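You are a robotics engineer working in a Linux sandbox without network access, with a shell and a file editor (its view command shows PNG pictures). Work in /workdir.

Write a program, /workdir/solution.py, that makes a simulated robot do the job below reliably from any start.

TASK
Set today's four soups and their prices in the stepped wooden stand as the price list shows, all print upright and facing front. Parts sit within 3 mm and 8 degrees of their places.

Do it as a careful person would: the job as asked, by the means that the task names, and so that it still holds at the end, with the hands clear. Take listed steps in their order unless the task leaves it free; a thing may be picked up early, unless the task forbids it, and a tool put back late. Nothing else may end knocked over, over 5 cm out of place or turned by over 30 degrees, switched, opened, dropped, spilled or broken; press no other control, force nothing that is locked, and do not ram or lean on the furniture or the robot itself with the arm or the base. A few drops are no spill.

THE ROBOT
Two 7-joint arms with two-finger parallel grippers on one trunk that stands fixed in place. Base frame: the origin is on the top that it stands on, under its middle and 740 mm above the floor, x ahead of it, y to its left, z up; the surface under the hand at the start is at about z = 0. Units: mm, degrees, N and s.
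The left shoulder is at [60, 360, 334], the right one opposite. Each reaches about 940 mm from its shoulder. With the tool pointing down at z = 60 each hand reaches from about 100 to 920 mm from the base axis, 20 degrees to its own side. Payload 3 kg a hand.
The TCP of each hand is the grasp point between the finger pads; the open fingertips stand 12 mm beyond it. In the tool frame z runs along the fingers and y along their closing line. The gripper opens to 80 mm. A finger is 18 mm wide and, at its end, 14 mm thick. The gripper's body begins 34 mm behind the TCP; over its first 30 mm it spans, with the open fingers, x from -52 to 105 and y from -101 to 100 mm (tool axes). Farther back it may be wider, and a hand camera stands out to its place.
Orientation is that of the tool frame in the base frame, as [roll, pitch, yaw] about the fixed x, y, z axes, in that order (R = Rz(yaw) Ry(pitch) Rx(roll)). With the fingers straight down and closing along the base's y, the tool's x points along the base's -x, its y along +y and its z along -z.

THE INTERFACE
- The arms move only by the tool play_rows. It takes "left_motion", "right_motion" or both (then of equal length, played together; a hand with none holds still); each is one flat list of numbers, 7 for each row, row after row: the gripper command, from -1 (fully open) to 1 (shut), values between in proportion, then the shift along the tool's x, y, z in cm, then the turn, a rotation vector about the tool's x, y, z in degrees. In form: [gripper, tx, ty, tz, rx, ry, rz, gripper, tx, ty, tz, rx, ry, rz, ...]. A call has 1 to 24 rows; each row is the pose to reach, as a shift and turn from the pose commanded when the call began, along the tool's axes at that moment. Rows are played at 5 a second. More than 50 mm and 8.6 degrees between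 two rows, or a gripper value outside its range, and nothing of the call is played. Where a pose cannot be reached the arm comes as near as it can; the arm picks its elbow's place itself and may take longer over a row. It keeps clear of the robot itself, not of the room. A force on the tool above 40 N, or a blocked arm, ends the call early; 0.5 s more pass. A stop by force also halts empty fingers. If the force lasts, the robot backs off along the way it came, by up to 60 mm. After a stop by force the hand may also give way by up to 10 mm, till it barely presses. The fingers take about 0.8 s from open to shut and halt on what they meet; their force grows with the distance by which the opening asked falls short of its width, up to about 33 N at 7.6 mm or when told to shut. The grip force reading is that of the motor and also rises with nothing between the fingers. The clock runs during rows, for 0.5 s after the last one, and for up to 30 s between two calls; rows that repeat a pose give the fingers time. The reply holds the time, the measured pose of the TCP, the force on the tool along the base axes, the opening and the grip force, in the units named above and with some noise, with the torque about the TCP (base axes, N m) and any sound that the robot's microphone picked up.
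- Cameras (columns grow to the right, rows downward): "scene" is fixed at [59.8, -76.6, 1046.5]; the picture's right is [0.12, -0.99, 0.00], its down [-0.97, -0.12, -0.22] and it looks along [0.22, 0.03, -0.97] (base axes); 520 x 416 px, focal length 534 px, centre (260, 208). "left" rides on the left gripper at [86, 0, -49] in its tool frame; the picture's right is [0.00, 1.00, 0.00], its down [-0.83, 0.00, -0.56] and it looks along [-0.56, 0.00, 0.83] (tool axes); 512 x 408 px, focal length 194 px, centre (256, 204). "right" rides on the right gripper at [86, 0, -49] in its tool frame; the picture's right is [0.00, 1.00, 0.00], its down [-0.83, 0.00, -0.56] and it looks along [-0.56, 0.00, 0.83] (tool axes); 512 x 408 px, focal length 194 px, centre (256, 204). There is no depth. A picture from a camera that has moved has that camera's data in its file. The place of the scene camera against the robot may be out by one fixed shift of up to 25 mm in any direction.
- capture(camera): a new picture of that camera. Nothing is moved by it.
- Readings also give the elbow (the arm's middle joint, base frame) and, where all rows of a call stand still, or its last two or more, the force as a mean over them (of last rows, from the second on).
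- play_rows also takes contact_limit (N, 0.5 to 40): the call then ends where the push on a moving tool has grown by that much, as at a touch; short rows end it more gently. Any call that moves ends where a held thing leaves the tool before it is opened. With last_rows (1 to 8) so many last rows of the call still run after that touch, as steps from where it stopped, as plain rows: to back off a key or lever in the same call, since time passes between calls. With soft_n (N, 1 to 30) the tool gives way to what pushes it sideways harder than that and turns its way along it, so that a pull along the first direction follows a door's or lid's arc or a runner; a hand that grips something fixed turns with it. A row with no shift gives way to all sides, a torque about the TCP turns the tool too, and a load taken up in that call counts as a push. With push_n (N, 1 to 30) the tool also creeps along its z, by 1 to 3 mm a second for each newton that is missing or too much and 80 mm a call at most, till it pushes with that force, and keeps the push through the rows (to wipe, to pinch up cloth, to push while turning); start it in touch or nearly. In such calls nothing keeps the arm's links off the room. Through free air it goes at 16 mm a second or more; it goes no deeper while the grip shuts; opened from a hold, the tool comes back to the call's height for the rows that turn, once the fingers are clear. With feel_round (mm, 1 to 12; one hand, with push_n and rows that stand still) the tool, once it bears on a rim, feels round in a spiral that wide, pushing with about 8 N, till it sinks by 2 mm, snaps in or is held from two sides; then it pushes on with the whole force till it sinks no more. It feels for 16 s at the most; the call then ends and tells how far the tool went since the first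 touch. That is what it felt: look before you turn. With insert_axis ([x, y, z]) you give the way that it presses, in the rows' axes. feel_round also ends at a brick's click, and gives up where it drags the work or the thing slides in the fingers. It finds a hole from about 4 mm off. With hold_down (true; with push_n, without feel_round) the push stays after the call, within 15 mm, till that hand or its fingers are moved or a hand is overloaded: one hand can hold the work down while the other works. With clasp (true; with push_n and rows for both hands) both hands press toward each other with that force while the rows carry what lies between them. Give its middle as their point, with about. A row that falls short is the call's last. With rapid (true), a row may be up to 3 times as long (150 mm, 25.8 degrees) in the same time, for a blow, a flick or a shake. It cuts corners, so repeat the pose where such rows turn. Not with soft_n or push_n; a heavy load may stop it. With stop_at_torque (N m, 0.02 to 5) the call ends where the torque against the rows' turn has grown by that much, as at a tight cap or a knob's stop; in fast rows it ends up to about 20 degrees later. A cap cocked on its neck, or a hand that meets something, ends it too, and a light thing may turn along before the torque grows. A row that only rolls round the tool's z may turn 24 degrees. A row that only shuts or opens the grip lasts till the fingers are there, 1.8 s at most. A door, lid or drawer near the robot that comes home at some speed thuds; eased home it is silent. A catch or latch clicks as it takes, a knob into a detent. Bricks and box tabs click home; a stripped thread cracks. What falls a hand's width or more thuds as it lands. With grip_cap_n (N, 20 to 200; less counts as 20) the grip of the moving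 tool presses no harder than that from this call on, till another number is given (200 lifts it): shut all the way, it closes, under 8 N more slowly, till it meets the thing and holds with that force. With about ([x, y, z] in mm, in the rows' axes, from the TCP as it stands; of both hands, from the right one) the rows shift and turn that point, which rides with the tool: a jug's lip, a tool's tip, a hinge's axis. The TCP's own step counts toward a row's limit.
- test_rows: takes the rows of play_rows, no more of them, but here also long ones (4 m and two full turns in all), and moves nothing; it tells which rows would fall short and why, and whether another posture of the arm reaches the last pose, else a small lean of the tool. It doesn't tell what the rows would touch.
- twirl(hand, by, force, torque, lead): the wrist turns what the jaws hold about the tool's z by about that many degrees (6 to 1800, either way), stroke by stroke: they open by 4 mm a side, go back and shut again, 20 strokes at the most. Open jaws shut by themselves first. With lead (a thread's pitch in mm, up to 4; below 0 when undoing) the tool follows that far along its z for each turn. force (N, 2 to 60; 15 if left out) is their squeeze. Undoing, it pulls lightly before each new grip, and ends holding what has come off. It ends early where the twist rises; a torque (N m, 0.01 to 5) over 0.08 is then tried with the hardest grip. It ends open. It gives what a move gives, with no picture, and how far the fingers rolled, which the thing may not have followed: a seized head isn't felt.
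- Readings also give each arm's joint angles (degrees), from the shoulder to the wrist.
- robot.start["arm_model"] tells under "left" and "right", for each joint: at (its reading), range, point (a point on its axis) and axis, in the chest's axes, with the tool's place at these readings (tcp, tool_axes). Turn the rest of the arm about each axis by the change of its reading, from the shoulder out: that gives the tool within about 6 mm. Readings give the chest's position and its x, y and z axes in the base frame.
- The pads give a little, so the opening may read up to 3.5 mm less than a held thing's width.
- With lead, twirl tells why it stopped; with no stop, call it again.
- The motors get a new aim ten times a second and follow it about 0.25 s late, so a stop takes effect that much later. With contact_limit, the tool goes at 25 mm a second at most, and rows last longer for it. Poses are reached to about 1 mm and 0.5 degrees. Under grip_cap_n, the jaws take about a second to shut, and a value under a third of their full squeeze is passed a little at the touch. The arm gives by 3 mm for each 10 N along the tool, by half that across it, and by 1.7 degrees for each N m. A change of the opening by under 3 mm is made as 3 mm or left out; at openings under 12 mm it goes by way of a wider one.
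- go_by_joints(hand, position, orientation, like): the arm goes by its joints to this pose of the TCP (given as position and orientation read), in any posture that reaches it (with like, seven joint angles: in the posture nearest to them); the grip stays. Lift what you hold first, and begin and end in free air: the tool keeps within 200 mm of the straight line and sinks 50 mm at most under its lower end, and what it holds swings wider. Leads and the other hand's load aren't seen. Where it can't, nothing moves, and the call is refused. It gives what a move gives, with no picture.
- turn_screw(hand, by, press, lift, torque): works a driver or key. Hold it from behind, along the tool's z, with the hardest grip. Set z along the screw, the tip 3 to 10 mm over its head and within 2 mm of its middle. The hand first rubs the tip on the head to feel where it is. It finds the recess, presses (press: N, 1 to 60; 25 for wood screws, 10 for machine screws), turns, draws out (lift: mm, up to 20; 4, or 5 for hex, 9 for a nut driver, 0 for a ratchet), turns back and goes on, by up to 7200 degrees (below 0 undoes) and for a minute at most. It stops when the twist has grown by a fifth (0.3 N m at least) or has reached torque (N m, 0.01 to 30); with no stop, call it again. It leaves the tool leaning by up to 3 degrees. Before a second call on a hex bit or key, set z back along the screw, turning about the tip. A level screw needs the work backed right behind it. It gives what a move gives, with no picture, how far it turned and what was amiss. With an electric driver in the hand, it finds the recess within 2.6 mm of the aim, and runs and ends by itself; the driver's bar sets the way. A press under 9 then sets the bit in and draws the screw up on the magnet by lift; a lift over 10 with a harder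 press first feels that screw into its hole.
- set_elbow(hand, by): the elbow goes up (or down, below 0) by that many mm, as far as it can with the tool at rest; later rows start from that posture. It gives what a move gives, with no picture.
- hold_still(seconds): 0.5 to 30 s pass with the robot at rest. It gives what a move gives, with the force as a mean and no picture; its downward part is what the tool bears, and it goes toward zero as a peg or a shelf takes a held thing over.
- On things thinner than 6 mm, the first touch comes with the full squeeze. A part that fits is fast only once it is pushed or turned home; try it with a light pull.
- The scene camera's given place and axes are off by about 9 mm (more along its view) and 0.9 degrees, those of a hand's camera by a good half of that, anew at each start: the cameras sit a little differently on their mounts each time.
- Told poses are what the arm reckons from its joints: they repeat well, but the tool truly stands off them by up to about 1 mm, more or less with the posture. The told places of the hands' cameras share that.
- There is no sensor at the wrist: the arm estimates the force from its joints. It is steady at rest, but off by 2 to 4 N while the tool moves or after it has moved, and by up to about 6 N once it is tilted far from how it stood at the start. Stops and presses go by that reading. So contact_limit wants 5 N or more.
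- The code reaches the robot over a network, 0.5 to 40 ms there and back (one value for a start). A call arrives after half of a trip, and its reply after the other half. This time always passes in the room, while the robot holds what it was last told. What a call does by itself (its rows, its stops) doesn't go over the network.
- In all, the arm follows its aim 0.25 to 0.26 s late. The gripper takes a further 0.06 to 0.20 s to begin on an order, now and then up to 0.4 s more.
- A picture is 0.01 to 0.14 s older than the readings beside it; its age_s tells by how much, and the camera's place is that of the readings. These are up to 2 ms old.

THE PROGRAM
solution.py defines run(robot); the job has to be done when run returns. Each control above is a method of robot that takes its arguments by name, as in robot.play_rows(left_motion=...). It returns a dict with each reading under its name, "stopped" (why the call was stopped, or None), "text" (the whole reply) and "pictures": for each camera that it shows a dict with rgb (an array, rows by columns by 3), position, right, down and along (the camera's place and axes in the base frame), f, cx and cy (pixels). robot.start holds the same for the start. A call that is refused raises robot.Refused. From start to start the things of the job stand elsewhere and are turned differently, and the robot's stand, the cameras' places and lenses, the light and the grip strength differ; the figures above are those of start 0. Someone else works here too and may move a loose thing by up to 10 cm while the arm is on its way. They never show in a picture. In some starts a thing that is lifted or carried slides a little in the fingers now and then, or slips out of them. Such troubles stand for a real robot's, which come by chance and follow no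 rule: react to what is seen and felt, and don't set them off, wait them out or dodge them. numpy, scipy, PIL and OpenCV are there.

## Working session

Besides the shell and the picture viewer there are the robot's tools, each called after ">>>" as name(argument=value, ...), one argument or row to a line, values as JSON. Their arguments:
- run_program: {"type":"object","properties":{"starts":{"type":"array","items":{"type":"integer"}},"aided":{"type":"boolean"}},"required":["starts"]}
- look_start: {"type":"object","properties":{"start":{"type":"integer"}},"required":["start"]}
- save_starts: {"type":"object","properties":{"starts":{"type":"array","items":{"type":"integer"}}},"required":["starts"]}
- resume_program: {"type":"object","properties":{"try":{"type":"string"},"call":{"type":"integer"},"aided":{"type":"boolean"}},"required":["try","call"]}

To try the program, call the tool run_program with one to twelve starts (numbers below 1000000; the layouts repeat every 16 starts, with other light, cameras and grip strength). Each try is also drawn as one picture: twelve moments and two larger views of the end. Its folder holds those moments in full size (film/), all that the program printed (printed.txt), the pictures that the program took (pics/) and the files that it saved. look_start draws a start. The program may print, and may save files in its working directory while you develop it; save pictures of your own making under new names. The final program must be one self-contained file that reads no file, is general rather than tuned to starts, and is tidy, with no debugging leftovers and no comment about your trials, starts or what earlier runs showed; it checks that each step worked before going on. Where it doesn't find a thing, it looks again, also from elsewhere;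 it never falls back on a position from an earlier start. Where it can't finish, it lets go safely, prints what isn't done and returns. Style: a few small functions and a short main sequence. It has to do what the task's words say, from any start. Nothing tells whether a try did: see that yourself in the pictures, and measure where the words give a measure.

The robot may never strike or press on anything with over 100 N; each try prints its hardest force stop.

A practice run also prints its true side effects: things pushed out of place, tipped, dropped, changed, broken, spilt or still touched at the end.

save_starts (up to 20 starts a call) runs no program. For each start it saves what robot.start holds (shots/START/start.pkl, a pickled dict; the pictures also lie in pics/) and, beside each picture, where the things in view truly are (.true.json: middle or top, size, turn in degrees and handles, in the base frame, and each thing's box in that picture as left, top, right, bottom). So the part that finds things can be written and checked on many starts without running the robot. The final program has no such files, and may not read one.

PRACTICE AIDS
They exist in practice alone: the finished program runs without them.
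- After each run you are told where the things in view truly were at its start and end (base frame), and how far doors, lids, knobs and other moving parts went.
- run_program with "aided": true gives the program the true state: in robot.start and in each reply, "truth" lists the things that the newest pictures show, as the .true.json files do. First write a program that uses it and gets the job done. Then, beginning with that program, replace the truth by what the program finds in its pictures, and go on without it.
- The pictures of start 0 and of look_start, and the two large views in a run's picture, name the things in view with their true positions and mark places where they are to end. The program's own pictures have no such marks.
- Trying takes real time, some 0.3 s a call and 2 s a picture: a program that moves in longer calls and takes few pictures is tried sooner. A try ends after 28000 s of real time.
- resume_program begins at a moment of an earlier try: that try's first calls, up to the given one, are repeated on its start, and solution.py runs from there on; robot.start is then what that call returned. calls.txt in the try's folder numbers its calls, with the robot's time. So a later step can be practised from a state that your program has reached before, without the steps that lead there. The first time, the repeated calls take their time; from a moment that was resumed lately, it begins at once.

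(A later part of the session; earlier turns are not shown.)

```bash
cd /workdir; ls; wc -l src/*.py dev/hook_*.py; ls runs | tail -12
```

```text
dev
mk.sh
old
pics
runs
shots
solution.py
src
start0
   151 src/a_geo.py
   144 src/b_arm.py
   243 src/c_see.py
   130 src/d_stand.py
   150 src/e_parts.py
   106 src/f_world.py
   250 src/g_rig.py
   131 src/h_survey.py
   115 src/h_trays.py
   250 src/i_plan.py
   154 src/j_handle.py
   203 src/k_job.py
    13 dev/hook_drop.py
    52 dev/hook_log.py
    28 dev/hook_margin.py
    26 dev/hook_probe.py
    27 dev/hook_ref.py
    22 dev/hook_settle.py
    23 dev/hook_survey.py
    31 dev/hook_x1.py
    16 dev/hook_x2.py
  2265 total
028_start3
029_start4
030_start13
030_start7
031_start104
031_start107
031_start108
031_start110
031_start96
031_start97
031_start98
031_start99
```

```bash
cd /workdir; cat src/k_job.py
```

```text
# ------------------------------------------------------------------ the job

READABLE = 0.55  # pixels a millimetre
NEAR = 150.0  # parts farther apart are not in each other's way
PATIENCE = 14  # rounds without progress


def agreement(wanted, part):
    """Above 0 where a part is seen to stand upright and to bear this print."""
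    if wanted is None or not (part.upright and part.sharp[BOTTOM] and part.sharp[FRONT] > READABLE):
        return -0.01
    return likeness(wanted, part.print) - (0.8 if part.bar else 0.976)


def match(world):
    """The loose part for each empty pocket: one whose print agrees, else one not read well yet, else none."""
    places = [place for place in world.wanted if place not in world.placed]
    scores = np.c_[np.full((len(places), len(world.parts)), -9.0), np.full((len(places),) * 2, -1.0)]
    for (row, place), (column, part) in itertools.product(enumerate(places), enumerate(world.parts)):
        if part.bar == (place[1] == 0):
            score = agreement(world.wanted[place], part)
            scores[row, column] = score + 2 if score > 0 else score if part.sharp[FRONT] < 0.7 else -9
    return {places[row]: world.parts[column] for row, column in zip(*linear_sum_assignment(scores, maximize=True))
            if column < len(world.parts)}


def will_be_hemmed_in(rig, part):
    """Whether no hand could get at a part with all pockets filled; it says so only a few times."""
    if part.warnings:
        full = rig.imagine(parts=[], placed={place: Part(BLOCK if place[1] else BAR, None) for place in rig.world.wanted})
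        part.warnings = 0 if can(Site.pick, full, part, part.pose) else part.warnings - 1
    return part.warnings > 0


def relay(rig, part, end=None, avoid=()):
    """Set a part down in the open, away from the poses to avoid; tells whether that was possible.

    If it is bound for a pose, it is left nearer to upright, and where it can be read and taken on.
    """
    site = Site(rig, part, part.pose)
    onward = [] if end is None else first(Site(rig, part, end).moves(Site.put, grasps(part, end)), 4)
    spots = [spot for spot in free_spots(rig, part) if all(norm(spot[:2, 3] - where[:2, 3]) > NEAR + part.half[0] for where in avoid)]

    def suits(target):
        if end is None or turns_needed(part, target.where):
            return True
        front = rectangles(target.where @ part.faces[FRONT], part.half[::2])[None]
        return (not onward or any(target.put(move.arm, move.grasp) for move in onward)) and (
            part.sharp[FRONT] > 0.7 or any(value > 0.6 for arm in rig.arms for value, _ in rig.viewpoints(arm, front, gain([0], 1))))

    kinds = [ways_to_right(part), grasps(part, part.pose)] * (not part.stray) + [rough_grasps(site)]
    if move := first(filter(None, (plan_relay(site, holds, spots, suits) for holds in kinds))):
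        note("relay", move.arm.name, part.pose[:3, 3], part.pose[2, :3], move.put.where[:3, 3], move.cost, move.put.cost)
        take(rig, move)
        set_down(rig, move.arm, move.put)
    return bool(move)


def movable(world, where, lowest=0):
    """The parts that may be moved for the sake of another pose: loose ones that are needed, and those from this step up."""
    for place, part in world.placed.items():
        part.pose = world.pocket(place)
    return [part for part in match(world).values() if not (part.stray or part.pose is where)] \
        + [part for place, part in world.placed.items() if place[0] >= lowest]


def rake_out(rig, part):
    """Sweep a part into the open with a bar, if no hand would get at it even with the other parts away."""
    bars = [bar for bar in movable(rig.world, part.pose) if bar.bar]
    if underside(*part.box) < 8 and not can(Site.pick, rig.imagine(parts=[], placed={}), part, settled(part, part.pose)):
        if move := first(filter(None, (plan_rake(rig, part, bar) for bar in bars))):
            note("rake", move.arm.name, part.pose[:3, 3], move.end[:3, 3] - move.put.way[0][:3, 3], move.put.where[:3, 0], move.cost, move.put.cost)
            take(rig, move)
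            sweep_with(rig, move)
            part.handled, part.pose = True, move.end @ inverse(move.put.way[0]) @ part.pose
            raise Trouble("a part has been swept out of a tight place")


def make_room(rig, where, lowest=0):
    """Move a part away from a pose that no hand gets to."""
    gaps = {part: point_gaps((where[:3, 3] + 60 * UP)[None], *stack([part.box]))[0, 0] for part in movable(rig.world, where, lowest)}
    note("room", where[:3, 3], sorted(gaps.values())[:4])
    if not any(relay(rig, part, avoid=[where]) for part in sorted(gaps, key=gaps.get)[:8] if gaps[part] < NEAR):
        raise Trouble("no hand can get at a part or a pocket")


def clear_strays(rig):
    """Bring a fallen part onto the open table; tells whether there was one."""
    strays = sorted((part for part in rig.world.parts if part.stray), key=lambda part: -part.pose[2, 3])
    while strays and not any(relay(rig, part) for part in strays):
        rake_out(rig, strays[0])
        make_room(rig, strays[0].pose)
    return bool(strays)


def deliver(rig, part, place):
    """Put a part into its pocket, if it is read and one grasp does it."""
    if move := agreement(rig.world.wanted[place], part) > 0 and plan_move(rig, part, rig.world.pocket(place)):
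        note("==", place, move.arm.name, part.pose[:2, 3], move.cost, likeness(rig.world.wanted[place], part.print))
        take(rig, move)
        insert(rig, move.arm, move.put, place)
    return bool(move)


def fill_next(rig):
    """Make a move towards filling the stand, from its lowest step up and from the mast outwards; tells if there was one."""
    world, matches = rig.world, match(rig.world)
    gap = min((place[0] for place in set(world.wanted) - set(world.placed) - set(matches) if world.setbacks < 4), default=9)
    posts = np.array([(0, 0)] + [arm.shoulder[:2] for arm in rig.arms])
    place = min(matches, key=lambda place: (place[0], norm(world.pocket(place)[:2, 3] - posts, axis=1).min()), default=None)
    if place is None or place[0] > gap:
        return False
    part, end = matches[place], world.pocket(place)
    for its, other in matches.items():
        if other is not part and will_be_hemmed_in(rig, other) and (relay(rig, other, world.pocket(its)) or rake_out(rig, other)):
            return True
    while not can(Site.put, rig, part, end):
        make_room(rig, end, place[0] + 1)
    while not (deliver(rig, part, place) or relay(rig, part, end)):
        rake_out(rig, part)
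        make_room(rig, part.pose)
    return True


def displaced_spares(world):
    """Yields the loose parts that the robot has moved or knocked, each with the pose that it came from."""
    for part in world.parts:
        kin = [other for other in world.originals if other.bar == part.bar and other not in world.placed.values()]
        original = max(kin, default=part, key=lambda other: (other is part) + agreement(other.print, part)
                       - norm(other.home[:3, 3] - part.pose[:3, 3]) / 1e5)
        distance, angle = norm(between(original.home, part.pose).reshape(2, 3), axis=1)
        if original.home[2, 2] > 0.99 and not part.upright or (distance > 25 or angle > 18) and (original.handled or part.handled or distance < 30):
            yield part, original.home


def put_back_next(rig):
    """Make a move towards putting a spare part back; tells whether there was one."""
    for part, home in displaced_spares(rig.world):
        if move := part.upright and part.sharp[BACK] and part.sharp[BOTTOM] and plan_move(rig, part, home):
            note("back", part.pose[:3, 3], home[:3, 3])
            take(rig, move)
            set_down(rig, move.arm, move.put)
        elif not relay(rig, part, home):
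            raise Trouble("no hand can get at a spare part")
        return True


def look_around(rig):
    """Find out afresh where everything is."""
    world = rig.world
    world.headroom = 35 * world.lacks(bar=True)
    if world.setbacks > 1 and len(match(world)) < len(world.wanted) - len(world.placed):
        for part in set(world.parts) - set(match(world).values()):
            part.sharp[:] = 0
    get_bearings(rig)
    if world.placed:
        inspect_stand(rig)
    survey(rig)
    find_strays(rig)
    world.headroom = 0
    world.clutter = [box(*np.transpose(tile), (0, PROP_HEIGHT)) for tile in tiles(world.unexplained(), 50)]
    if not any(part.handled for part in world.originals):
        world.originals, world.props = list(world.parts), world.clutter
        for part in world.parts:
            part.home = part.pose


def work(rig):
    """Look around, then move parts as long as all goes well; tells whether the job was found done."""
    world = rig.world
    world.settled = False
    free_hands(rig)
    look_around(rig)
    for moves in range(40):
        full = len(world.placed) == len(world.wanted)
        try:
            if not (clear_strays(rig) or (put_back_next(rig) if full else fill_next(rig))):
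                return full and not moves
        except NoWay:
            free_hands(rig)


def run(robot):
    rig, most = Rig(robot), 0
    rig.raise_hands()
    while rig.world.setbacks < PATIENCE:
        try:
            if work(rig):
                break
        except Trouble as trouble:
            print("Looking again:", trouble)
        rig.world.setbacks = 0 if len(rig.world.placed) > most else rig.world.setbacks + 1
        most = max(most, len(rig.world.placed))
    else:
        empty = [f"step {step + 1} pocket {column + 1}" for step, column in rig.world.wanted if (step, column) not in rig.world.placed]
        print("Not done:", ", ".join(empty) or ("putting the spare parts back" if rig.world.wanted else "reading the price list"))
    with contextlib.suppress(Trouble):
        free_hands(rig)
    for arm in rig.arms:
        with contextlib.suppress(Trouble):
            rig.rest(arm)
```

```bash
cd /workdir; cat src/a_geo.py src/b_arm.py
```

```text
"""Sets the day's soups and prices in the stepped stand as the price list shows.

Lengths are in mm, angles in degrees, poses are 4 x 4 matrices in the base frame.
The frame of a part has x along its print, -y out of its front and z out of its top.
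"""
import contextlib
import copy
import functools
import itertools
import warnings
from types import SimpleNamespace

import cv2
import numpy as np
from scipy import ndimage
from scipy.optimize import linear_sum_assignment
from scipy.spatial.transform import Rotation


class Trouble(Exception):
    """A step did not work out."""


class Misfit(Trouble):
    """A hand found things otherwise than expected."""


class NoWay(Trouble):
    """An arm cannot get somewhere; nothing was touched."""


# ------------------------------------------------------------------ geometry

def turn(axis, degrees):
    """Poses turned about the coordinate axis 0, 1 or 2."""
    a = np.radians(np.asarray(degrees, float))
    i, j = (axis + 1) % 3, (axis + 2) % 3
    t = np.tile(np.eye(4), a.shape + (1, 1))
    t[..., i, i] = t[..., j, j] = np.cos(a)
    t[..., j, i], t[..., i, j] = np.sin(a), -np.sin(a)
    return t


def shift(x=0.0, y=0.0, z=0.0):
    t = np.eye(4)
    t[:3, 3] = x, y, z
    return t


def pose(position, axes):
    t = shift(*position)
    t[:3, :3] = axes
    return t


def twist(v):
    """The poses for shifts v[..., :3] and rotation vectors v[..., 3:]."""
    t = np.tile(np.eye(4), v.shape[:-1] + (1, 1))
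    t[..., :3, 3], t[..., :3, :3] = v[..., :3], Rotation.from_rotvec(v[..., 3:], degrees=True).as_matrix()
    return t


def between(a, b):
    """The shift and rotation vector that lead from pose a to pose b, in the axes of a."""
    t = inverse(a) @ b
    return np.r_[t[:3, 3], Rotation.from_matrix(t[:3, :3]).as_rotvec(degrees=True)]


def aligned(where, direction, pivot):
    """A pose turned about a point until the nearest of its axes lies along a direction; there may be many of both."""
    axes = np.r_[where[:3, :3].T, -where[:3, :3].T]
    normal = np.cross(axes[(direction @ axes.T).argmax(-1)], direction)
    lean = unit(normal) * np.degrees(np.arcsin(norm(normal, axis=-1, keepdims=True)))
    return twist(np.concatenate([pivot, lean], -1)) @ twist(np.concatenate([-pivot, 0 * lean], -1)) @ where


def yaw_of(where):
    """The direction of the first level axis of a pose."""
    x, y, _ = where[:3, 0 if abs(where[2, 0]) < 0.5 else 2]
    return np.degrees(np.arctan2(y, x))


def grid(*values):
    """All combinations of these values, one in each row."""
    return np.array(list(itertools.product(*values)), float)


def apply(t, points):
    return np.asarray(points, float) @ t[..., :3, :3].swapaxes(-1, -2) + (t[:3, 3] if t.ndim == 2 else t[..., None, :3, 3])


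def unit(v):
    return v / np.maximum(norm(v, axis=-1, keepdims=True), 1e-9)


def box(x, y, z, frame=np.eye(4)):
    """A box, as its middle's pose and its half sizes, from its three ranges in a frame."""
    ranges = np.array([x, y, z], float)
    return frame @ shift(*ranges.mean(1)), np.ptp(ranges, axis=1) / 2


def underside(poses, halves):
    """The heights of the lowest corners of boxes."""
    return poses[..., 2, 3] - (np.abs(poses[..., 2, :3]) * halves).sum(-1)


def stack(boxes):
    return np.array([b[0] for b in boxes]), np.array([b[1] for b in boxes])


def point_gaps(points, poses, halves):
    """Signed distances from points (..., n, 3) to boxes (..., m): shape (..., n, m)."""
    offset = points[..., None, :, :] - poses[..., :, None, :3, 3]
    out = np.abs(offset @ poses[..., :3, :3]) - halves[:, None]
    return (norm(np.maximum(out, 0), axis=-1) + np.minimum(out.max(-1), 0)).swapaxes(-1, -2)


def box_gaps(poses, halves, obstacles, far=30.0):
    """For each set of moving boxes (n, k) the least gap of each box to the obstacles, up to far."""
    where, size = obstacles
    gaps = np.full(poses.shape[:2], far)
    rough = point_gaps(poses[..., :3, 3], where, size) - norm(halves, axis=1)[:, None]
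    n, k, m = np.nonzero(rough < far)
    a, b = poses[n, k, :3, :3].swapaxes(1, 2), where[m, :3, :3].swapaxes(1, 2)
    crossed = np.cross(a[:, :, None], b[:, None]).reshape(-1, 9, 3)
    crossed = np.where(norm(crossed, axis=2, keepdims=True) > 1e-3, unit(crossed), a[:, :1])
    axes = np.concatenate([a, b, crossed], 1)
    apart = np.abs(axes @ (poses[n, k, :3, 3] - where[m, :3, 3])[..., None])
    apart -= np.abs(axes @ a.swapaxes(1, 2)) @ halves[k, :, None] + np.abs(axes @ b.swapaxes(1, 2)) @ size[m, :, None]
    np.minimum.at(gaps, (n, k), apart.max(1)[:, 0])
    return gaps


def climb(poses, merit, reach, counts, random):
    """Improve poses by ever smaller random steps, going on with as many of the best as counts tell; best first."""
    merits = merit(poses)
    for count, scale in zip(map(int, counts), np.geomspace(1, 0.1, len(counts))):
        steps = random.normal(0, scale * np.array(reach), (900 // count, count, 6))
        steps[0] = 0
        tries = poses[np.argsort(-merits)[:count]] @ twist(steps.reshape(-1, 6)).reshape(-1, count, 4, 4)
        merits = merit(tries.reshape(-1, 4, 4)).reshape(-1, count)
        poses, merits = tries[merits.argmax(0), np.arange(count)], merits.max(0)
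    return poses[np.argsort(-merits)]


def first(items, count=None):
    return next(iter(items), None) if count is None else list(itertools.islice(items, count))


inverse, norm, UP = np.linalg.inv, np.linalg.norm, np.array([0, 0, 1.0])


# ------------------------------------------------------------------ the robot's body

JOINT_AXES = 2, 1, 2, 1, 2, 1, 2
UPPER_ARM, FOREARM, WRIST = np.array([82.5, 0, 316]), np.array([-82.5, 0, 384]), np.array([-88.0, 0, 207])
LINK_BALLS = np.array([  # joint, middle, radius
    (0, 0, -62, 0, 64), (0, 0, 62, 0, 64), (2, 0, 0, 100, 64), (2, 0, 0, 170, 62), (2, 0, 0, 235, 62),
    (2, 45, 35, 285, 60), (3, 0, 52, 0, 60), (3, 0, -52, 0, 60), (3, -50, -30, 40, 60), (3, -82, 0, 100, 60),
    (3, -82, 0, 160, 60), (4, 0, 35, -170, 52), (4, 0, 72, -120, 40), (4, 0, 80, -65, 42), (4, 0, 70, 0, 56),
    (4, 0, 5, 0, 56), (5, -88, 0, -30, 52), (5, -88, 0, 20, 52), (6, 0, 0, 65, 50)], float)
UPPER_BALLS, FORE_BALLS, WRIST_BALLS = slice(0, 5), slice(9, 14), slice(14, None)
FOOT_BALLS = np.array([(0, 0, -325, 77), (0, 0, -270, 73), (0, 0, -205, 66), (0, 0, -140, 62), (0, 0, -75, 68)], float)
BASE_RADIUS = 96.0  # nothing can pass nearer than this to the axis of an arm's base
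MAST_BALLS = np.array([(-0.205 * (z - 100), 0, z, 24) for z in range(120, 850, 30)]
                      + [(-130, 0, z, 110) for z in (940, 1040)], float)
MAST_BOXES = [box((-115, 74), (-30, 30), (80, 114)), box((-38, 38), (-38, 38), (0, 90))] \
    + [box((-51, 51), (-28, 28), (0, 52), turn(2, a)) for a in (0, 60, 120)]
UNTWISTED = np.array([(-180, -66, -90, -180, -85, -180, -360), (180, 180, 90, 180, 85, 180, 360)])  # limits that suit go_by_joints
TIP = 12.0
FINGERS, HAND_BOXES = 4, 10  # how many boxes stand for the fingers, and for the whole hand


@functools.cache
def hand_boxes(opening):
    """The gripper and its camera in the tool frame."""
    inner = opening / 2
    tips = [box((-9, 9), (s * inner, s * (inner + 14)), (-12, TIP)) for s in (-1, 1)]
    roots = [box((-11, 11), (s * (inner + 4), s * (inner + 27)), (-36, -12)) for s in (-1, 1)]
    return tips + roots + [box((-22, 22), (-102, 102), (-60, -34)), box((-31, 31), (-102, 102), (-125, -55)),
                           box((-54, -25), (-24, 24), (-90, -45)), box((25, 70), (-10, 10), (-104, -68)),
                           box((64, 110), (-17, 17), (-90, -44)), box((-60, 60), (-90, 90), (-165, -115))]


def told_tool(reading, name):
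    axes = Rotation.from_euler("xyz", reading[name + "_orientation"], degrees=True).as_matrix()
    return pose(reading[name + "_position"], axes)


def told_camera(shot):
    axes = np.array([shot["right"], shot["down"], shot["along"]], float).T
    return pose(shot["position"], Rotation.from_matrix(axes).as_matrix())


class Arm:
    """Kinematics of one arm, and the state of its hand."""

    def __init__(self, name, start):
        model = start["arm_model"][name]
        mirror = np.sign(model["axis"][0][2])
        self.name = name
        self.shoulder = np.add(model["point"][0], start["chest position"])
        self.signs = np.array([mirror, 1] * 3 + [mirror])
        self.low, self.high = np.clip(np.transpose(model["range"]), *UNTWISTED)
        self.rest = np.array([0, -38, 0, 62, 0, 100, 0.0])
        self.foot_balls = FOOT_BALLS + np.r_[self.shoulder, 0]
        self.base_balls = grid(*self.shoulder[:2, None], range(0, 250, 30), [BASE_RADIUS])
        foot = shift(*self.shoulder[:2])
        self.foot_boxes = [box((-160, 20), (-104, 104), (0, 20), foot), box((-150, 5), (-82, 82), (0, 115), foot)]
        shot = start["pictures"][name]
        self.mount = inverse(told_tool(start, name)) @ told_camera(shot)
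        self.focal, self.mount_error, self.red_gain = shot["f"], np.eye(4), None
        self.opening, self.command, self.load = 80.0, -1.0, None
        self.dead_ends, self.failures = [], []  # postures that it found no way to, and tool poses at which it failed
        self.lookouts, self.lookout_tools = self.downward_postures()

    def hand(self):
        """The boxes around the hand and what it holds, in the tool frame."""
        return hand_boxes(self.opening) + ([(self.load.in_hand, self.load.part.half)] if self.load else [])

    def frames(self, q):
        """The poses after each joint and of the tool, for postures (n, 7): shape (n, 8, 4, 4)."""
        steps = self.shoulder, (0, 0, 0), (0, 0, 0), UPPER_ARM, FOREARM, (0, 0, 0), (WRIST[0], 0, 0)
        out = [np.eye(4)]
        for step, axis, angle in zip(steps, JOINT_AXES, (np.atleast_2d(q) * self.signs).T):
            out.append(out[-1] @ shift(*step) @ turn(axis, angle))
        return np.stack(out[1:] + [out[-1] @ shift(z=WRIST[2])], 1)

    def tool(self, q):
        return self.frames(q)[0, -1]

    def balls(self, frames):
        links = frames[:, LINK_BALLS[:, 0].astype(int)]
        return (links[..., :3, :3] @ LINK_BALLS[:, 1:4, None])[..., 0] + links[..., :3, 3]

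    def slack(self, q):
        return np.minimum(q - self.low, self.high - q)

    def postures(self, tool, step=4.0):
        """All postures that give this tool pose, sampled along the last joint."""
        q7 = np.repeat(np.arange(self.low[6], self.high[6], step) * self.signs[6], 2)
        r6 = (tool @ turn(2, -q7))[:, :3, :3]
        wrist = tool[:3, 3] - r6 @ WRIST - self.shoulder
        a, b = norm(UPPER_ARM), norm(FOREARM)
        bend = np.arctan2(*UPPER_ARM[::2]) - np.arctan2(*FOREARM[::2])
        with np.errstate(invalid="ignore"):
            q4 = np.degrees(bend + np.arccos(((wrist ** 2).sum(1) - a * a - b * b) / (2 * a * b)))
            in4, in6 = turn(1, -q4)[:, :3, :3] @ UPPER_ARM + FOREARM, (wrist[:, None] @ r6)[:, 0]
            q5 = np.degrees(np.arcsin(-in6[:, 1] / in4[:, 0]))
            q5[1::2] = 180 - q5[1::2]
            q6 = np.degrees(np.arctan2(in4[:, 0] * np.cos(np.radians(q5)), in4[:, 2]) - np.arctan2(in6[:, 0], in6[:, 2]))
            r3 = r6 @ (turn(1, -q6) @ turn(2, -q5) @ turn(1, -q4))[:, :3, :3]
            q1, q2, q3 = np.degrees([np.arctan2(r3[:, 1, 2], r3[:, 0, 2]), np.arccos(r3[:, 2, 2]),
                                     np.arctan2(r3[:, 2, 1], -r3[:, 2, 0])])
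            q = np.r_[np.c_[q1, q2, q3, q4, q5, q6, q7], np.c_[q1 + 180, -q2, q3 + 180, q4, q5, q6, q7]] * self.signs
            q = (q - self.low) % 360 + self.low
            return q[self.slack(q).min(1) > 0]

    def follow(self, q, *tools):
        """The postures through which straight moves of the tool lead, or None where they can't."""
        path, goals = [np.array(q, float)], []
        for begin, end in zip((self.tool(q),) + tools, tools):
            way = between(begin, end)
            goals += [begin @ twist(way * part) for part in np.linspace(0, 1, 2 + int(max(norm(way[:3]) / 30, norm(way[3:]) / 8)))[1:]]
        for goal in goals:
            for _ in range(3):
                frames = self.frames(q)[0]
                axes = frames[np.arange(7), :3, JOINT_AXES] * self.signs[:, None]
                jacobian = np.c_[np.radians(np.cross(axes, frames[7, :3, 3] - frames[:7, :3, 3])), axes].T
                error = (between(frames[7], goal).reshape(2, 3) @ frames[7, :3, :3].T).ravel()
                q = q + jacobian.T @ np.linalg.solve(jacobian @ jacobian.T + 1e-3 * np.eye(6), error)
            if self.slack(q).min() < 1 or np.abs(error).max() > 0.5 or np.abs(q - path[-1]).max() > 30:
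                return None
            path.append(q)

    def strain(self, q):
        """How awkward postures are."""
        near_end = (np.maximum(18 - self.slack(q), 0) ** 2).sum(-1) / 4
        return near_end + np.abs(q) @ [0.15, 0.15, 0.25, 0, 0.35, 0, 0] + 2 * np.maximum(60 - q[..., 3], 0)

    def downward_postures(self):
        """Many postures with the hand over the table, to choose viewpoints from, and their tool poses."""
        random = np.random.default_rng(0)
        q = random.uniform([-75, -55, -35, 35, -45, -45, -195], [140, 75, 35, 168, 45, 45, 105], (260000, 7))
        q[:, 5] += 180 - q[:, 1] - q[:, 3]
        q = q[self.slack(q).min(1) > 5]
        tools = np.concatenate([self.frames(some)[:, -1] for some in np.array_split(q, 20)])
        x, y, z = tools[:, :3, 3].T
        keep = (x > -80) & (x < 640) & (np.abs(y) < 680) & (z > 85) & (z < 520) & (random.uniform(size=len(q)) < (200 / z) ** 2)
        return q[keep], tools[keep]

    def may_reach(self, q):
        """Which of these postures are unlike all that it found no way to."""
        return (norm((q[:, None] - np.reshape(self.dead_ends, (-1, 7)))[..., :6], axis=2) > 35).all(1)
```

```bash
cd /workdir; cat src/i_plan.py src/j_handle.py
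```

```text
# ------------------------------------------------------------------ choosing how to move a part

LEAST_GAP = 2.5
CARRY_HEIGHT = STAND_HEIGHT + TRAVEL_GAP + 4  # of a part's underside
PALM = stack(hand_boxes(0)[FINGERS:])
PAD = grid((-6, 0, 6), [0], (-8, -3, 2, 7, 10.5))  # points between the pads
TILTS = 0, 12, -12, 24, -24, 35, -35, 48, -48, 58, -58


def hold(part, cost, tool, where, width, span, attitude):
    """A grasp: the fingers pass the part at an opening of span, and hold it at width or more in the pose where."""
    return SimpleNamespace(part=part, cost=cost, tool=tool, in_hand=inverse(tool) @ where, width=width, span=span,
                           attitude=pose((0, 0, 0), attitude[:3, :3]))


def grasps(part, where):
    """Yields the ways to hold a part squarely that rests in this pose, easiest first."""
    up = np.abs(where[2, :3]).argmax()
    offsets = (0,) if up == part.half.argmax() else (0, 25, -25, 42, -42, 55, -55) if part.bar else (0, 7, -7)
    options = itertools.product([axis for axis in range(3) if axis != up and part.half[axis] < 30], (0, 180), TILTS, (8, 1), offsets)
    for cost, across, flip, tilt, depth, offset in sorted(
            (40 * (across != 1) + 2 * abs(tilt) + 8 * (8 - depth) + 2 * abs(offset), across, flip, tilt, depth, offset)
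            for across, flip, tilt, depth, offset in options):
        side, width = unit(where[:3, across] * (1, 1, 0)), 2 * part.half[across]
        level = pose(where[:3, 3], np.c_[np.cross(side, -UP), side, -UP]) @ turn(2, flip)
        tips = np.abs(turn(1, tilt)[2, :3]) @ (9, 0, TIP) + LEAST_GAP + 0.2
        tool = level @ shift(offset, 0, -max(part.half[up] - depth, tips - part.half[up])) @ turn(1, tilt)
        grasp = hold(part, cost, tool, where, width, width, where)
        if abs(tilt) < 20 or box_gaps(grasp.in_hand[None, None], part.half[None], PALM) > LEAST_GAP:
            yield grasp


def rough_grasps(site):
    """Yields grasps that may close askew and let a part turn between the pads; they get it out of a tight place or a slant."""
    part, where, random = site.part, site.where, site.rig.random

    def rate(tools):
        """These tool poses centred on the part, with the part's pose, the span, the cost and the flaws of each."""
        local = inverse(where) @ tools
        aside = (local[:, :3, 3] * local[:, :3, 1] * (not part.bar, 1, 1)).sum(1)
        local[:, :3, 3] -= aside[:, None] * local[:, :3, 1]
        tools, closing = where @ local, np.abs(local[:, :3, 1])
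        tilts, rolls = np.degrees(np.arctan2(np.abs(tools[:, 2, :2]), -tools[:, 2, 2:3])).T
        slants = np.degrees(np.arccos(np.minimum(closing[:, int(part.bar):].max(1), 1)))
        along = closing[:, 0] * part.bar
        spans = (2 * closing @ part.half - along * (2 * part.half[0] - 22)) / np.sqrt(np.maximum(1 - along ** 2, 0.1))
        pads = np.clip(0.5 + (part.half - np.abs(apply(local, PAD))).min(2) / 4, 0, 1).sum(1)
        gaps = np.minimum(site.room(tools, spans + 7), box_gaps(tools[:, None] @ PALM[0], PALM[1], stack([part.box]), 9.0).min(1))
        held = np.where((part.bar | (slants < 25))[:, None, None], aligned(where, tools[:, :3, 1], tools[:, :3, 3]), where)
        flaws = np.maximum([LEAST_GAP + 0.6 - gaps, 0.5 - site.leeway(held), 4.5 - pads, spans - 64, rolls - 30, tilts - 62,
                            50 * (along - 0.7)], 0).sum(0)
        costs = 2 * tilts + 6 * rolls + 3 * slants + 20 * np.maximum(10 - pads, 0) + np.abs(local[:, 0, 3]) + spans + 15 * np.maximum(7 - gaps, 0)
        return tools, held, spans, costs, flaws

    guesses = pose(where[:3, 3], DOWN[:3, :3]) @ turn(2, random.uniform(0, 360, 4000)) \
        @ twist(random.normal(0, (4, 0, 4, 12, 25, 0), (4000, 6)))
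    guesses[:, :3, 3] += np.outer(random.uniform(-0.85, 0.85, 4000), part.half[0] * where[:3, 0]) + 12 * UP
    for weights in ((1, 200), (0, 1)):  # first the easiest grasps, then any that are sound
        tools = climb(guesses, lambda some: -np.dot(weights, rate(some)[3:]), (3, 0, 3, 5, 7, 8), np.geomspace(200, 120, 22), random)
        for tool, held, span, cost, flaw in sorted(zip(*rate(tools)), key=lambda option: option[3]):
            if flaw < 0.4:
                grasp = hold(part, cost, tool, held, 2 * part.half.min(), span, aligned(held, UP, UP))
                yield grasp if clears_table(grasp) else hold(part, cost, tool, held, grasp.width, span, held)


def clears_table(grasp):
    """Whether the hand stays off the table when it sets the part down in the grasp's attitude."""
    poses, halves = stack(hand_boxes(grasp.width))
    return underside(resting(shift(), grasp.part.half, grasp.attitude) @ inverse(grasp.in_hand) @ poses, halves).min() > LEAST_GAP


def ways_up(tool, height):
    """Lines of tool poses that raise a part from this height for carrying: straight up, or out from under something."""
    top, free = max(CARRY_HEIGHT - height, 50) - 27, shift(*27 * unit(UP - tool[2, 1] * tool[:3, 1])) @ tool
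    yield [tool, free, shift(z=top) @ free]
    for x, y in np.concatenate([length * turn(2, np.arange(0, 360, 45))[:, :2, 0] for length in (50, 110)]):
        for bend in (shift(z=top), shift(x, y, 12)):
            yield [tool, free, bend @ free, shift(x, y, top) @ free]


class Site:
    """The surroundings of a pose in which a part is taken or left."""

    def __init__(self, rig, part, where):
        self.rig, self.part, self.where = rig, part, where
        self.obstacles = rig.world.obstacles(part)
        poses, halves = stack(self.obstacles)
        near = point_gaps(where[None, :3, 3], poses, halves)[0] < 230
        self.near, self.bases = (poses[near], halves[near]), np.concatenate([arm.base_balls for arm in rig.arms])

    def room(self, tools, openings):
        """The room to spare around the hand at these tool poses and openings."""
        poses, halves = stack(hand_boxes(0))
        poses, balls = np.tile(poses, (len(tools), 1, 1, 1)), np.r_[self.bases, MAST_BALLS[:10]]
        poses[:, :FINGERS, 1, 3] += np.outer(openings, (-0.5, 0.5, -0.5, 0.5))
        poses = tools[:, None] @ poses
        return np.minimum(box_gaps(poses, halves, self.near, 9.0), (point_gaps(balls[:, :3], poses, halves) - balls[:, 3:]).min(1)).min(1)

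    def admits(self, grasp):
        return self.room(grasp.tool[None], [grasp.span + 7])[0] > LEAST_GAP

    def leeway(self, poses):
        """The room to spare around the part, if the closing fingers swing it into these poses."""
        poses, half = shift(z=5) @ np.r_[[self.where], poses][:, None], self.part.half[None]
        gaps = np.array([box_gaps(poses, half, self.near, 9.0)[:, 0], point_gaps(self.bases[:, :3], poses, half).min((1, 2)) - BASE_RADIUS - 9])
        return (gaps[:, 1:] - np.minimum(gaps[:, :1] - 1.5, 1.5)).min(0)

    def lets_turn(self, held):
        return self.leeway(self.where @ twist(np.outer((0.3, 0.65, 1), between(self.where, held)))).min() > 0

    def approach(self, arm, tool, in_hand, openings):
        """How an arm gets down to this tool pose, and up again with the part; None if it can't."""
        rig, load = self.rig, [(in_hand, self.part.half)]
        gaps = self.room(np.array([tool] * len(openings)), openings)
        opening, gap = first((round(opening, 1), gap) for opening, gap in zip(openings, gaps) if gap > LEAST_GAP) or (None, None)
        if not opening or not self.lets_turn(tool @ in_hand) or any(norm(between(tool, failed)) < 10 for failed in arm.failures):
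            return None
        empty = rig.scene(arm, self.obstacles, hand_boxes(opening))
        postures, costs = rig.postures(arm, tool, empty, 8)
        if not len(postures) or rig.hand_gaps(arm, tool[None], empty)[0] <= LEAST_GAP:
            return None
        alone, high = rig.scene(arm, self.obstacles, load), rig.airspace(arm, hand_boxes(opening) + load)
        for way in ways_up(tool, underside(tool @ in_hand, self.part.half)):
            tools = np.concatenate([np.linspace(a, b, 9) for a, b in zip(way, way[1:])])[4:]
            if rig.hand_gaps(arm, tools[-1:], high)[0] <= TRAVEL_GAP or rig.hand_gaps(arm, tools, empty).min() <= LEAST_GAP:
                continue
            gaps = rig.hand_gaps(arm, tools, alone)
            for q, cost in list(zip(postures, costs))[:9:4] if gaps.min() > np.clip(gaps[0] - 1.5, -3.5, LEAST_GAP) else ():
                path = arm.follow(q, *way[1:])
                if path is not None and rig.link_gaps(arm, path, empty).min() > 8 and rig.gaps(arm, path[-1:], high)[0] > TRAVEL_GAP:
                    cost += arm.strain(path[-1]) / 3 + 12 * max(8 - gap, 0) + 4 * (openings[0] - opening) + 20 * (len(way) - 3)
                    cost += 15 * max(12 - rig.body_gaps(arm, tool[None], empty)[0], 0)
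                    return SimpleNamespace(where=self.where, way=way, posture=path[-1], opening=opening, cost=cost)

    def pick(self, arm, grasp):
        return self.approach(arm, grasp.tool, grasp.in_hand, grasp.span + np.array([16, 11, 7]))

    def put(self, arm, grasp):
        return self.approach(arm, self.where @ inverse(grasp.in_hand), grasp.in_hand, [grasp.span + 8])

    def moves(self, step, holds):
        """Yields the arms and grasps, out of these holds, with which a step (pick or put) can be done here."""
        for grasp in holds:
            if self.admits(grasp):
                for arm in self.rig.arms:
                    if approach := step(self, arm, grasp):
                        yield SimpleNamespace(arm=arm, grasp=grasp, pick=approach, cost=grasp.cost + approach.cost)


def can(step, rig, part, where):
    """The easiest plain grasp in which a step (pick or put) can be done with a part in this pose; None if there is none."""
    return first(Site(rig, part, where).moves(step, grasps(part, where)))


def plan_move(rig, part, end):
    """The easiest way to carry a part to a pose in one plain grasp; None if there is none."""
    source, target, best = Site(rig, part, part.pose), Site(rig, part, end), None
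    for grasp, arm in itertools.product(grasps(part, part.pose), rig.arms):
        if best and grasp.cost + 60 > best.cost:
            break
        if source.admits(grasp):
            put = target.put(arm, grasp)
            pick = put and source.pick(arm, grasp)
            if pick and not (best and best.cost < grasp.cost + pick.cost + put.cost):
                best = SimpleNamespace(arm=arm, grasp=grasp, pick=pick, put=put, cost=grasp.cost + pick.cost + put.cost)
    return best


def free_spots(rig, part):
    """Spots on the table with room around them, roomiest and nearest to the part first."""
    spots = grid(range(180, 560, 35), range(-560, 480, 35), [20])
    bases = [box((-160, BASE_RADIUS), (-104, 104), (0, 250), shift(*arm.shoulder[:2])) for arm in rig.arms]
    poses, halves = stack(rig.world.obstacles(part)[1:] + bases)
    tall = 2 * poses[:, 2, 3] - underside(poses, halves) > PROP_HEIGHT + 3
    room = (point_gaps(spots, poses, halves) - np.where(tall, 70, 25)).min(1) - part.half[0]
    costs = norm(spots - part.pose[:3, 3], axis=1) - 8 * np.minimum(room, 50)
    return [shift(*spots[i, :2]) for i in np.argsort(costs) if room[i] > -20 * part.bar]


def turns_needed(part, where):
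    """How many quarter turns about the fingers' closing line it takes to bring a part upright."""
    up = where[2, :3]
    return (1, 2 if part.bar else 1, 0 if up[2] > 0 else 2)[np.abs(up).argmax()]


def ways_to_right(part):
    """Yields grasps, each with an attitude nearer to upright in which it can leave the part on the table."""
    for lean, grasp, sense in itertools.product((4, 13), grasps(part, part.pose), (1, -1)):
        tipped = copy.copy(grasp)
        tipped.attitude = grasp.attitude @ turn(np.abs(grasp.in_hand[1, :3]).argmax(), sense * (90 - lean * (not part.bar)))
        if turns_needed(part, tipped.attitude) < turns_needed(part, part.pose) and clears_table(tipped):
            yield tipped


def plan_relay(site, holds, spots, suits):
    """A way to take a part from its site with one of these holds, to one of these spots that suits; None if there is none."""
    rig, part = site.rig, site.part
    moves = sorted(first(site.moves(Site.pick, holds), 8), key=lambda move: move.cost)
    for spot in spots[:40] if moves else ():
        options = []
        for yaw, move in itertools.product(range(0, 360, 60), moves):
            target = Site(rig, part, resting(spot @ turn(2, yaw), part.half, move.grasp.attitude))
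            if put := target.put(move.arm, move.grasp):
                options.append((move.cost + put.cost, target, put, move))
        for _, target, put, move in sorted(options, key=lambda option: option[0]):
            if suits(target):
                move.put = put
                return move


def sweeps(site):
    """The shifts along the table that bring a part to where a hand gets at it, best first."""
    part, level, found = site.part, settled(site.part, site.where), []
    headings = yaw_of(level) + np.arange(0, 360, 90 if part.bar else 22.5)
    for length, along in itertools.product((80, 140), turn(2, headings)[:, :3, 0]):
        poses = np.array([shift(*length * share * along) @ level for share in np.linspace(0.1, 1, 10)])
        if site.leeway(poses).min() > 0 and all(picks := [can(Site.pick, site.rig, part, where) for where in poses[[6, 9]]]):
            found.append((length + sum(pick.cost for pick in picks), length * along))
    return [sweep for _, sweep in sorted(found, key=lambda option: option[0])]


def rakings(site, move, sweep):
    """Yields the ways in which the bar held in a move can be lowered behind a part and pushed through a sweep."""
    rig, arm, grasp, along = site.rig, move.arm, move.grasp, unit(sweep)
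    leans = np.array(sorted(rig.random.normal(0, (0, 0, 0, 20, 30, 15), (400, 6)), key=norm))
    bars = pose(site.where[:3, 3], np.c_[UP, along, np.cross(UP, along)]) @ twist(leans) @ shift(BAR[0]) \
        @ turn(0, rig.random.choice((0, 180), 400)) @ turn(2, 180 * (grasp.in_hand[2, 0] > 0))
    bars[:, 2, 3] -= underside(bars, BAR) - 7
    for _ in range(60):
        bars[box_gaps(bars[:, None], BAR[None], stack([site.part.box]))[:, 0] < 7, :3, 3] -= 2 * along
    tools, scene = bars @ inverse(grasp.in_hand), rig.scene(arm, site.obstacles, hand_boxes(24) + [(grasp.in_hand, BAR)])
    free = np.min([rig.hand_gaps(arm, shift(*share * sweep) @ tools, scene) for share in (0, 0.3, 0.6, 1)], 0) > 5
    for where, lean in first(zip(bars[free], leans[free]), 25):
        if put := Site(rig, grasp.part, where).put(arm, grasp):
            end = shift(*sweep) @ put.way[0]
            path = arm.follow(put.posture, *put.way[-2::-1], end)
            if path is not None and rig.link_gaps(arm, path, scene).min() > 8:
                yield SimpleNamespace(**vars(move), put=put, end=end, total=move.cost + put.cost + 4 * norm(lean))


def plan_rake(rig, part, bar):
    """A way to take a bar by one end, and to sweep a part into the open with its other end; None if there is none."""
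    holds = (grasp for grasp in grasps(bar, bar.pose) if abs(grasp.in_hand[2, 0]) > 0.5 and grasp.in_hand[2, 3] > 31)
    moves = first(Site(rig, bar, bar.pose).moves(Site.pick, holds), 8)
    site = Site(rig.imagine(parts=[other for other in rig.world.parts if other is not bar]), part, part.pose)
    for sweep in sweeps(site)[:8] if moves else ():
        if options := [option for move in moves for option in first(rakings(site, move, sweep), 2)]:
            return min(options, key=lambda option: option.total)


# ------------------------------------------------------------------ handling

@contextlib.contextmanager
def visit(rig, arm, approach):
    """Hover over a site, and be above it again afterwards; an approach that goes wrong is not tried again."""
    planned = approach.way[0]
    try:
        rig.travel(arm, approach.posture)
        try:
            yield
        finally:
            for tool in approach.way[1:]:
                if tool[2, 3] > rig.tool(arm)[2, 3] + 3:
                    rig.slide(arm, tool, 15)
    except (NoWay, Misfit):
        arm.failures.append(planned)
        raise


def lower(rig, arm, tools, short=0.0):
    """Go down along these poses until a touch, which may come up to short before the last one."""
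    for tool in tools:
        if not rig.can_slide(arm, tool):
            raise NoWay(f"the {arm.name} arm cannot go down here")
        if rig.slide(arm, tool, 3 if tool is tools[-1] else 12, contact_limit=TOUCH) and rig.tool(arm)[2, 3] > tools[-1][2, 3] + short + 1.5:
            raise Misfit("the hand met something on its way down")


def let_go(rig, arm, opening):
    arm.load = None
    rig.grip(arm, opening)


def take(rig, move):
    """Grip a part where a last picture shows it, and lift it."""
    world, arm, grasp, part = rig.world, move.arm, move.grasp, move.grasp.part
    rig.grip(arm, move.pick.opening)
    with visit(rig, arm, move.pick):
        seen = copy.copy(part)
        if part in world.parts and not part.stray:
            share = seen.settle([rig.picture(arm)], world.screens(part))
            note("take", share, between(part.pose, seen.pose)[[0, 1, 5]], rig.joints(arm).round())
            if share < 0.45 or not coincide(part.pose, seen.pose):
                raise Misfit("a part is no longer where it was")
        way = move.pick.way = [seen.pose @ inverse(part.pose) @ tool for tool in move.pick.way]
        lower(rig, arm, way[-2::-1])
        miss = between(rig.tool(arm), way[0])
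        rig.grip(arm, 0)
        note("gripped", arm.opening, grasp.width, grasp.span, miss)
        part.handled, world.views = True, []
        if not grasp.width - 4 < arm.opening < grasp.span + 6 or rig.slide(arm, way[1], contact_limit=2.5 * TOUCH):
            rig.grip(arm, move.pick.opening)
            raise Misfit("the fingers did not get a part free")
        grasp.in_hand = twist(miss * (1, 0, 1, 0, 1, 0)) @ grasp.in_hand
        arm.load, part.stray = grasp, False
        part.sharp *= part.upright
        world.forget(part)


def set_down(rig, arm, put):
    """Leave the held part on the table, and see how it stands."""
    world, part = rig.world, arm.load.part
    with visit(rig, arm, put):
        lower(rig, arm, put.way[-2:0:-1] + [shift(z=-8) @ put.way[0]], 24)
        note("set", between(put.way[0], rig.tool(arm))[:3])
        let_go(rig, arm, put.opening)
    part.pose = settled(part, put.where)
    world.parts.append(part)
    world.views = []
    above = shift(*part.pose[:2, 3], 2 * part.pose[2, 3] + 2)
    rig.look(rectangles(above, (part.half[0] + 15,) * 2)[None], gain([0], 1.1), arms=[arm])
    there = part.is_there(world.views, world.screens(part))
    part.refit(world.views, world.screens(part))
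    note("stands", there, between(put.where, part.pose))
    if not there:
        raise Trouble("a part did not stay where it was set down")
    read_parts(rig, [part])


def sweep_with(rig, move):
    """Lower the held bar's end behind a part, push the part along, and come back the same way."""
    with visit(rig, move.arm, move.put):
        lower(rig, move.arm, move.put.way[-2::-1])
        rig.slide(move.arm, move.end, 12, contact_limit=TOUCH)
        rig.slide(move.arm, move.put.way[0], 12, contact_limit=TOUCH)


def look_at_stand(rig, arm):
    """Take a picture from where the hand is, and correct the stand's place by it."""
    world, view = rig.world, rig.picture(arm)
    stand, share = fit(world.stand, [3, 3, 0, 0, 0, 1], [view], stand_model(world.contents()), [3, 2])
    note("aim", share, between(world.stand, stand)[[0, 1, 5]])
    if share > 0.6:
        world.stand = stand
    return view


def sits_askew(world, view, place):
    """Whether a picture clearly shows a part raised or tilted in its pocket."""
    part = world.placed[place]
    guesses = [world.pocket(place) @ shift(z=4.5 * abs(tilt)) @ turn(1, tilt * (4 if part.bar else 20)) for tilt in (0, 1, -1)]
    fits = [fit(guess, [2, 1, 3, 1, 4, 1], [view], part.model(world.screens(part)), [3, 2, 2]) for guess in guesses]
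    seen, share = max(fits, key=lambda found: found[1] + 0.15 * (found is fits[0]))
    note("seated", *[np.r_[f[1] * 100, between(world.pocket(place), f[0])[[0, 2, 4]]] for f in fits])
    miss = np.abs(between(world.pocket(place), seen))
    return share > 0.6 and (miss[4] > 2.2 if part.bar else miss[2] > 5 and miss[4] > 12)


def insert(rig, arm, put, place):
    """Seat the held part in its pocket, by feel if it meets the rim, and see that it sits there."""
    world, grasp = rig.world, arm.load

    def seat(height=0.0):
        return shift(z=height) @ world.pocket(place) @ inverse(grasp.in_hand)

    def height():
        return rig.tool(arm)[2, 3] - seat()[2, 3]

    with visit(rig, arm, put):
        look_at_stand(rig, arm)
        put.way = [seat() @ inverse(put.way[0]) @ tool for tool in put.way]
        lower(rig, arm, put.way[-2:0:-1] + [seat(POCKET_DEPTH + 5)])
        look_at_stand(rig, arm)
        lower(rig, arm, [seat(POCKET_DEPTH + 3), seat(-3)], POCKET_DEPTH + 9)
        note("insert", between(world.pocket(place), rig.tool(arm) @ grasp.in_hand), rig.reading[arm.name + "_wrist_force"])
        if height() > 2.5:
            rig.push_down(arm, np.zeros((4, 3)), feel_round=4)
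            note("felt", between(world.pocket(place), rig.tool(arm) @ grasp.in_hand), str(rig.reading["stopped"])[:80])
        if grasp.part.bar:
            rig.push_down(arm, np.outer((0, 1.3, 2.5, 2.5, 1.3, 0, -1.3, -2.5, -2.5, -1.3, 0, 0), world.stand[:3, 0]))
            note("wiggled", between(world.pocket(place), rig.tool(arm) @ grasp.in_hand), str(rig.reading["stopped"])[:80])
        if height() > 4:
            raise NoWay("a part did not go into its pocket")
        let_go(rig, arm, put.opening)
        world.placed[place] = grasp.part
    if sits_askew(world, look_at_stand(rig, arm), place):
        world.forget(grasp.part)
        raise Trouble("a part does not sit in its pocket")
    for arm in rig.arms:
        arm.dead_ends, arm.failures = [], []


def free_hands(rig):
    """Set down whatever a hand still holds."""
    for arm in rig.arms:
        for spot, yaw in itertools.product(free_spots(rig, arm.load.part) if arm.load else (), range(0, 360, 60)):
            if grasp := arm.load:
                if put := Site(rig, grasp.part, resting(spot @ turn(2, yaw), grasp.part.half, grasp.attitude)).put(arm, grasp):
                    with contextlib.suppress(NoWay):
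                        set_down(rig, arm, put)
        if arm.load:
            raise Trouble("there is no room to set a part down")
```

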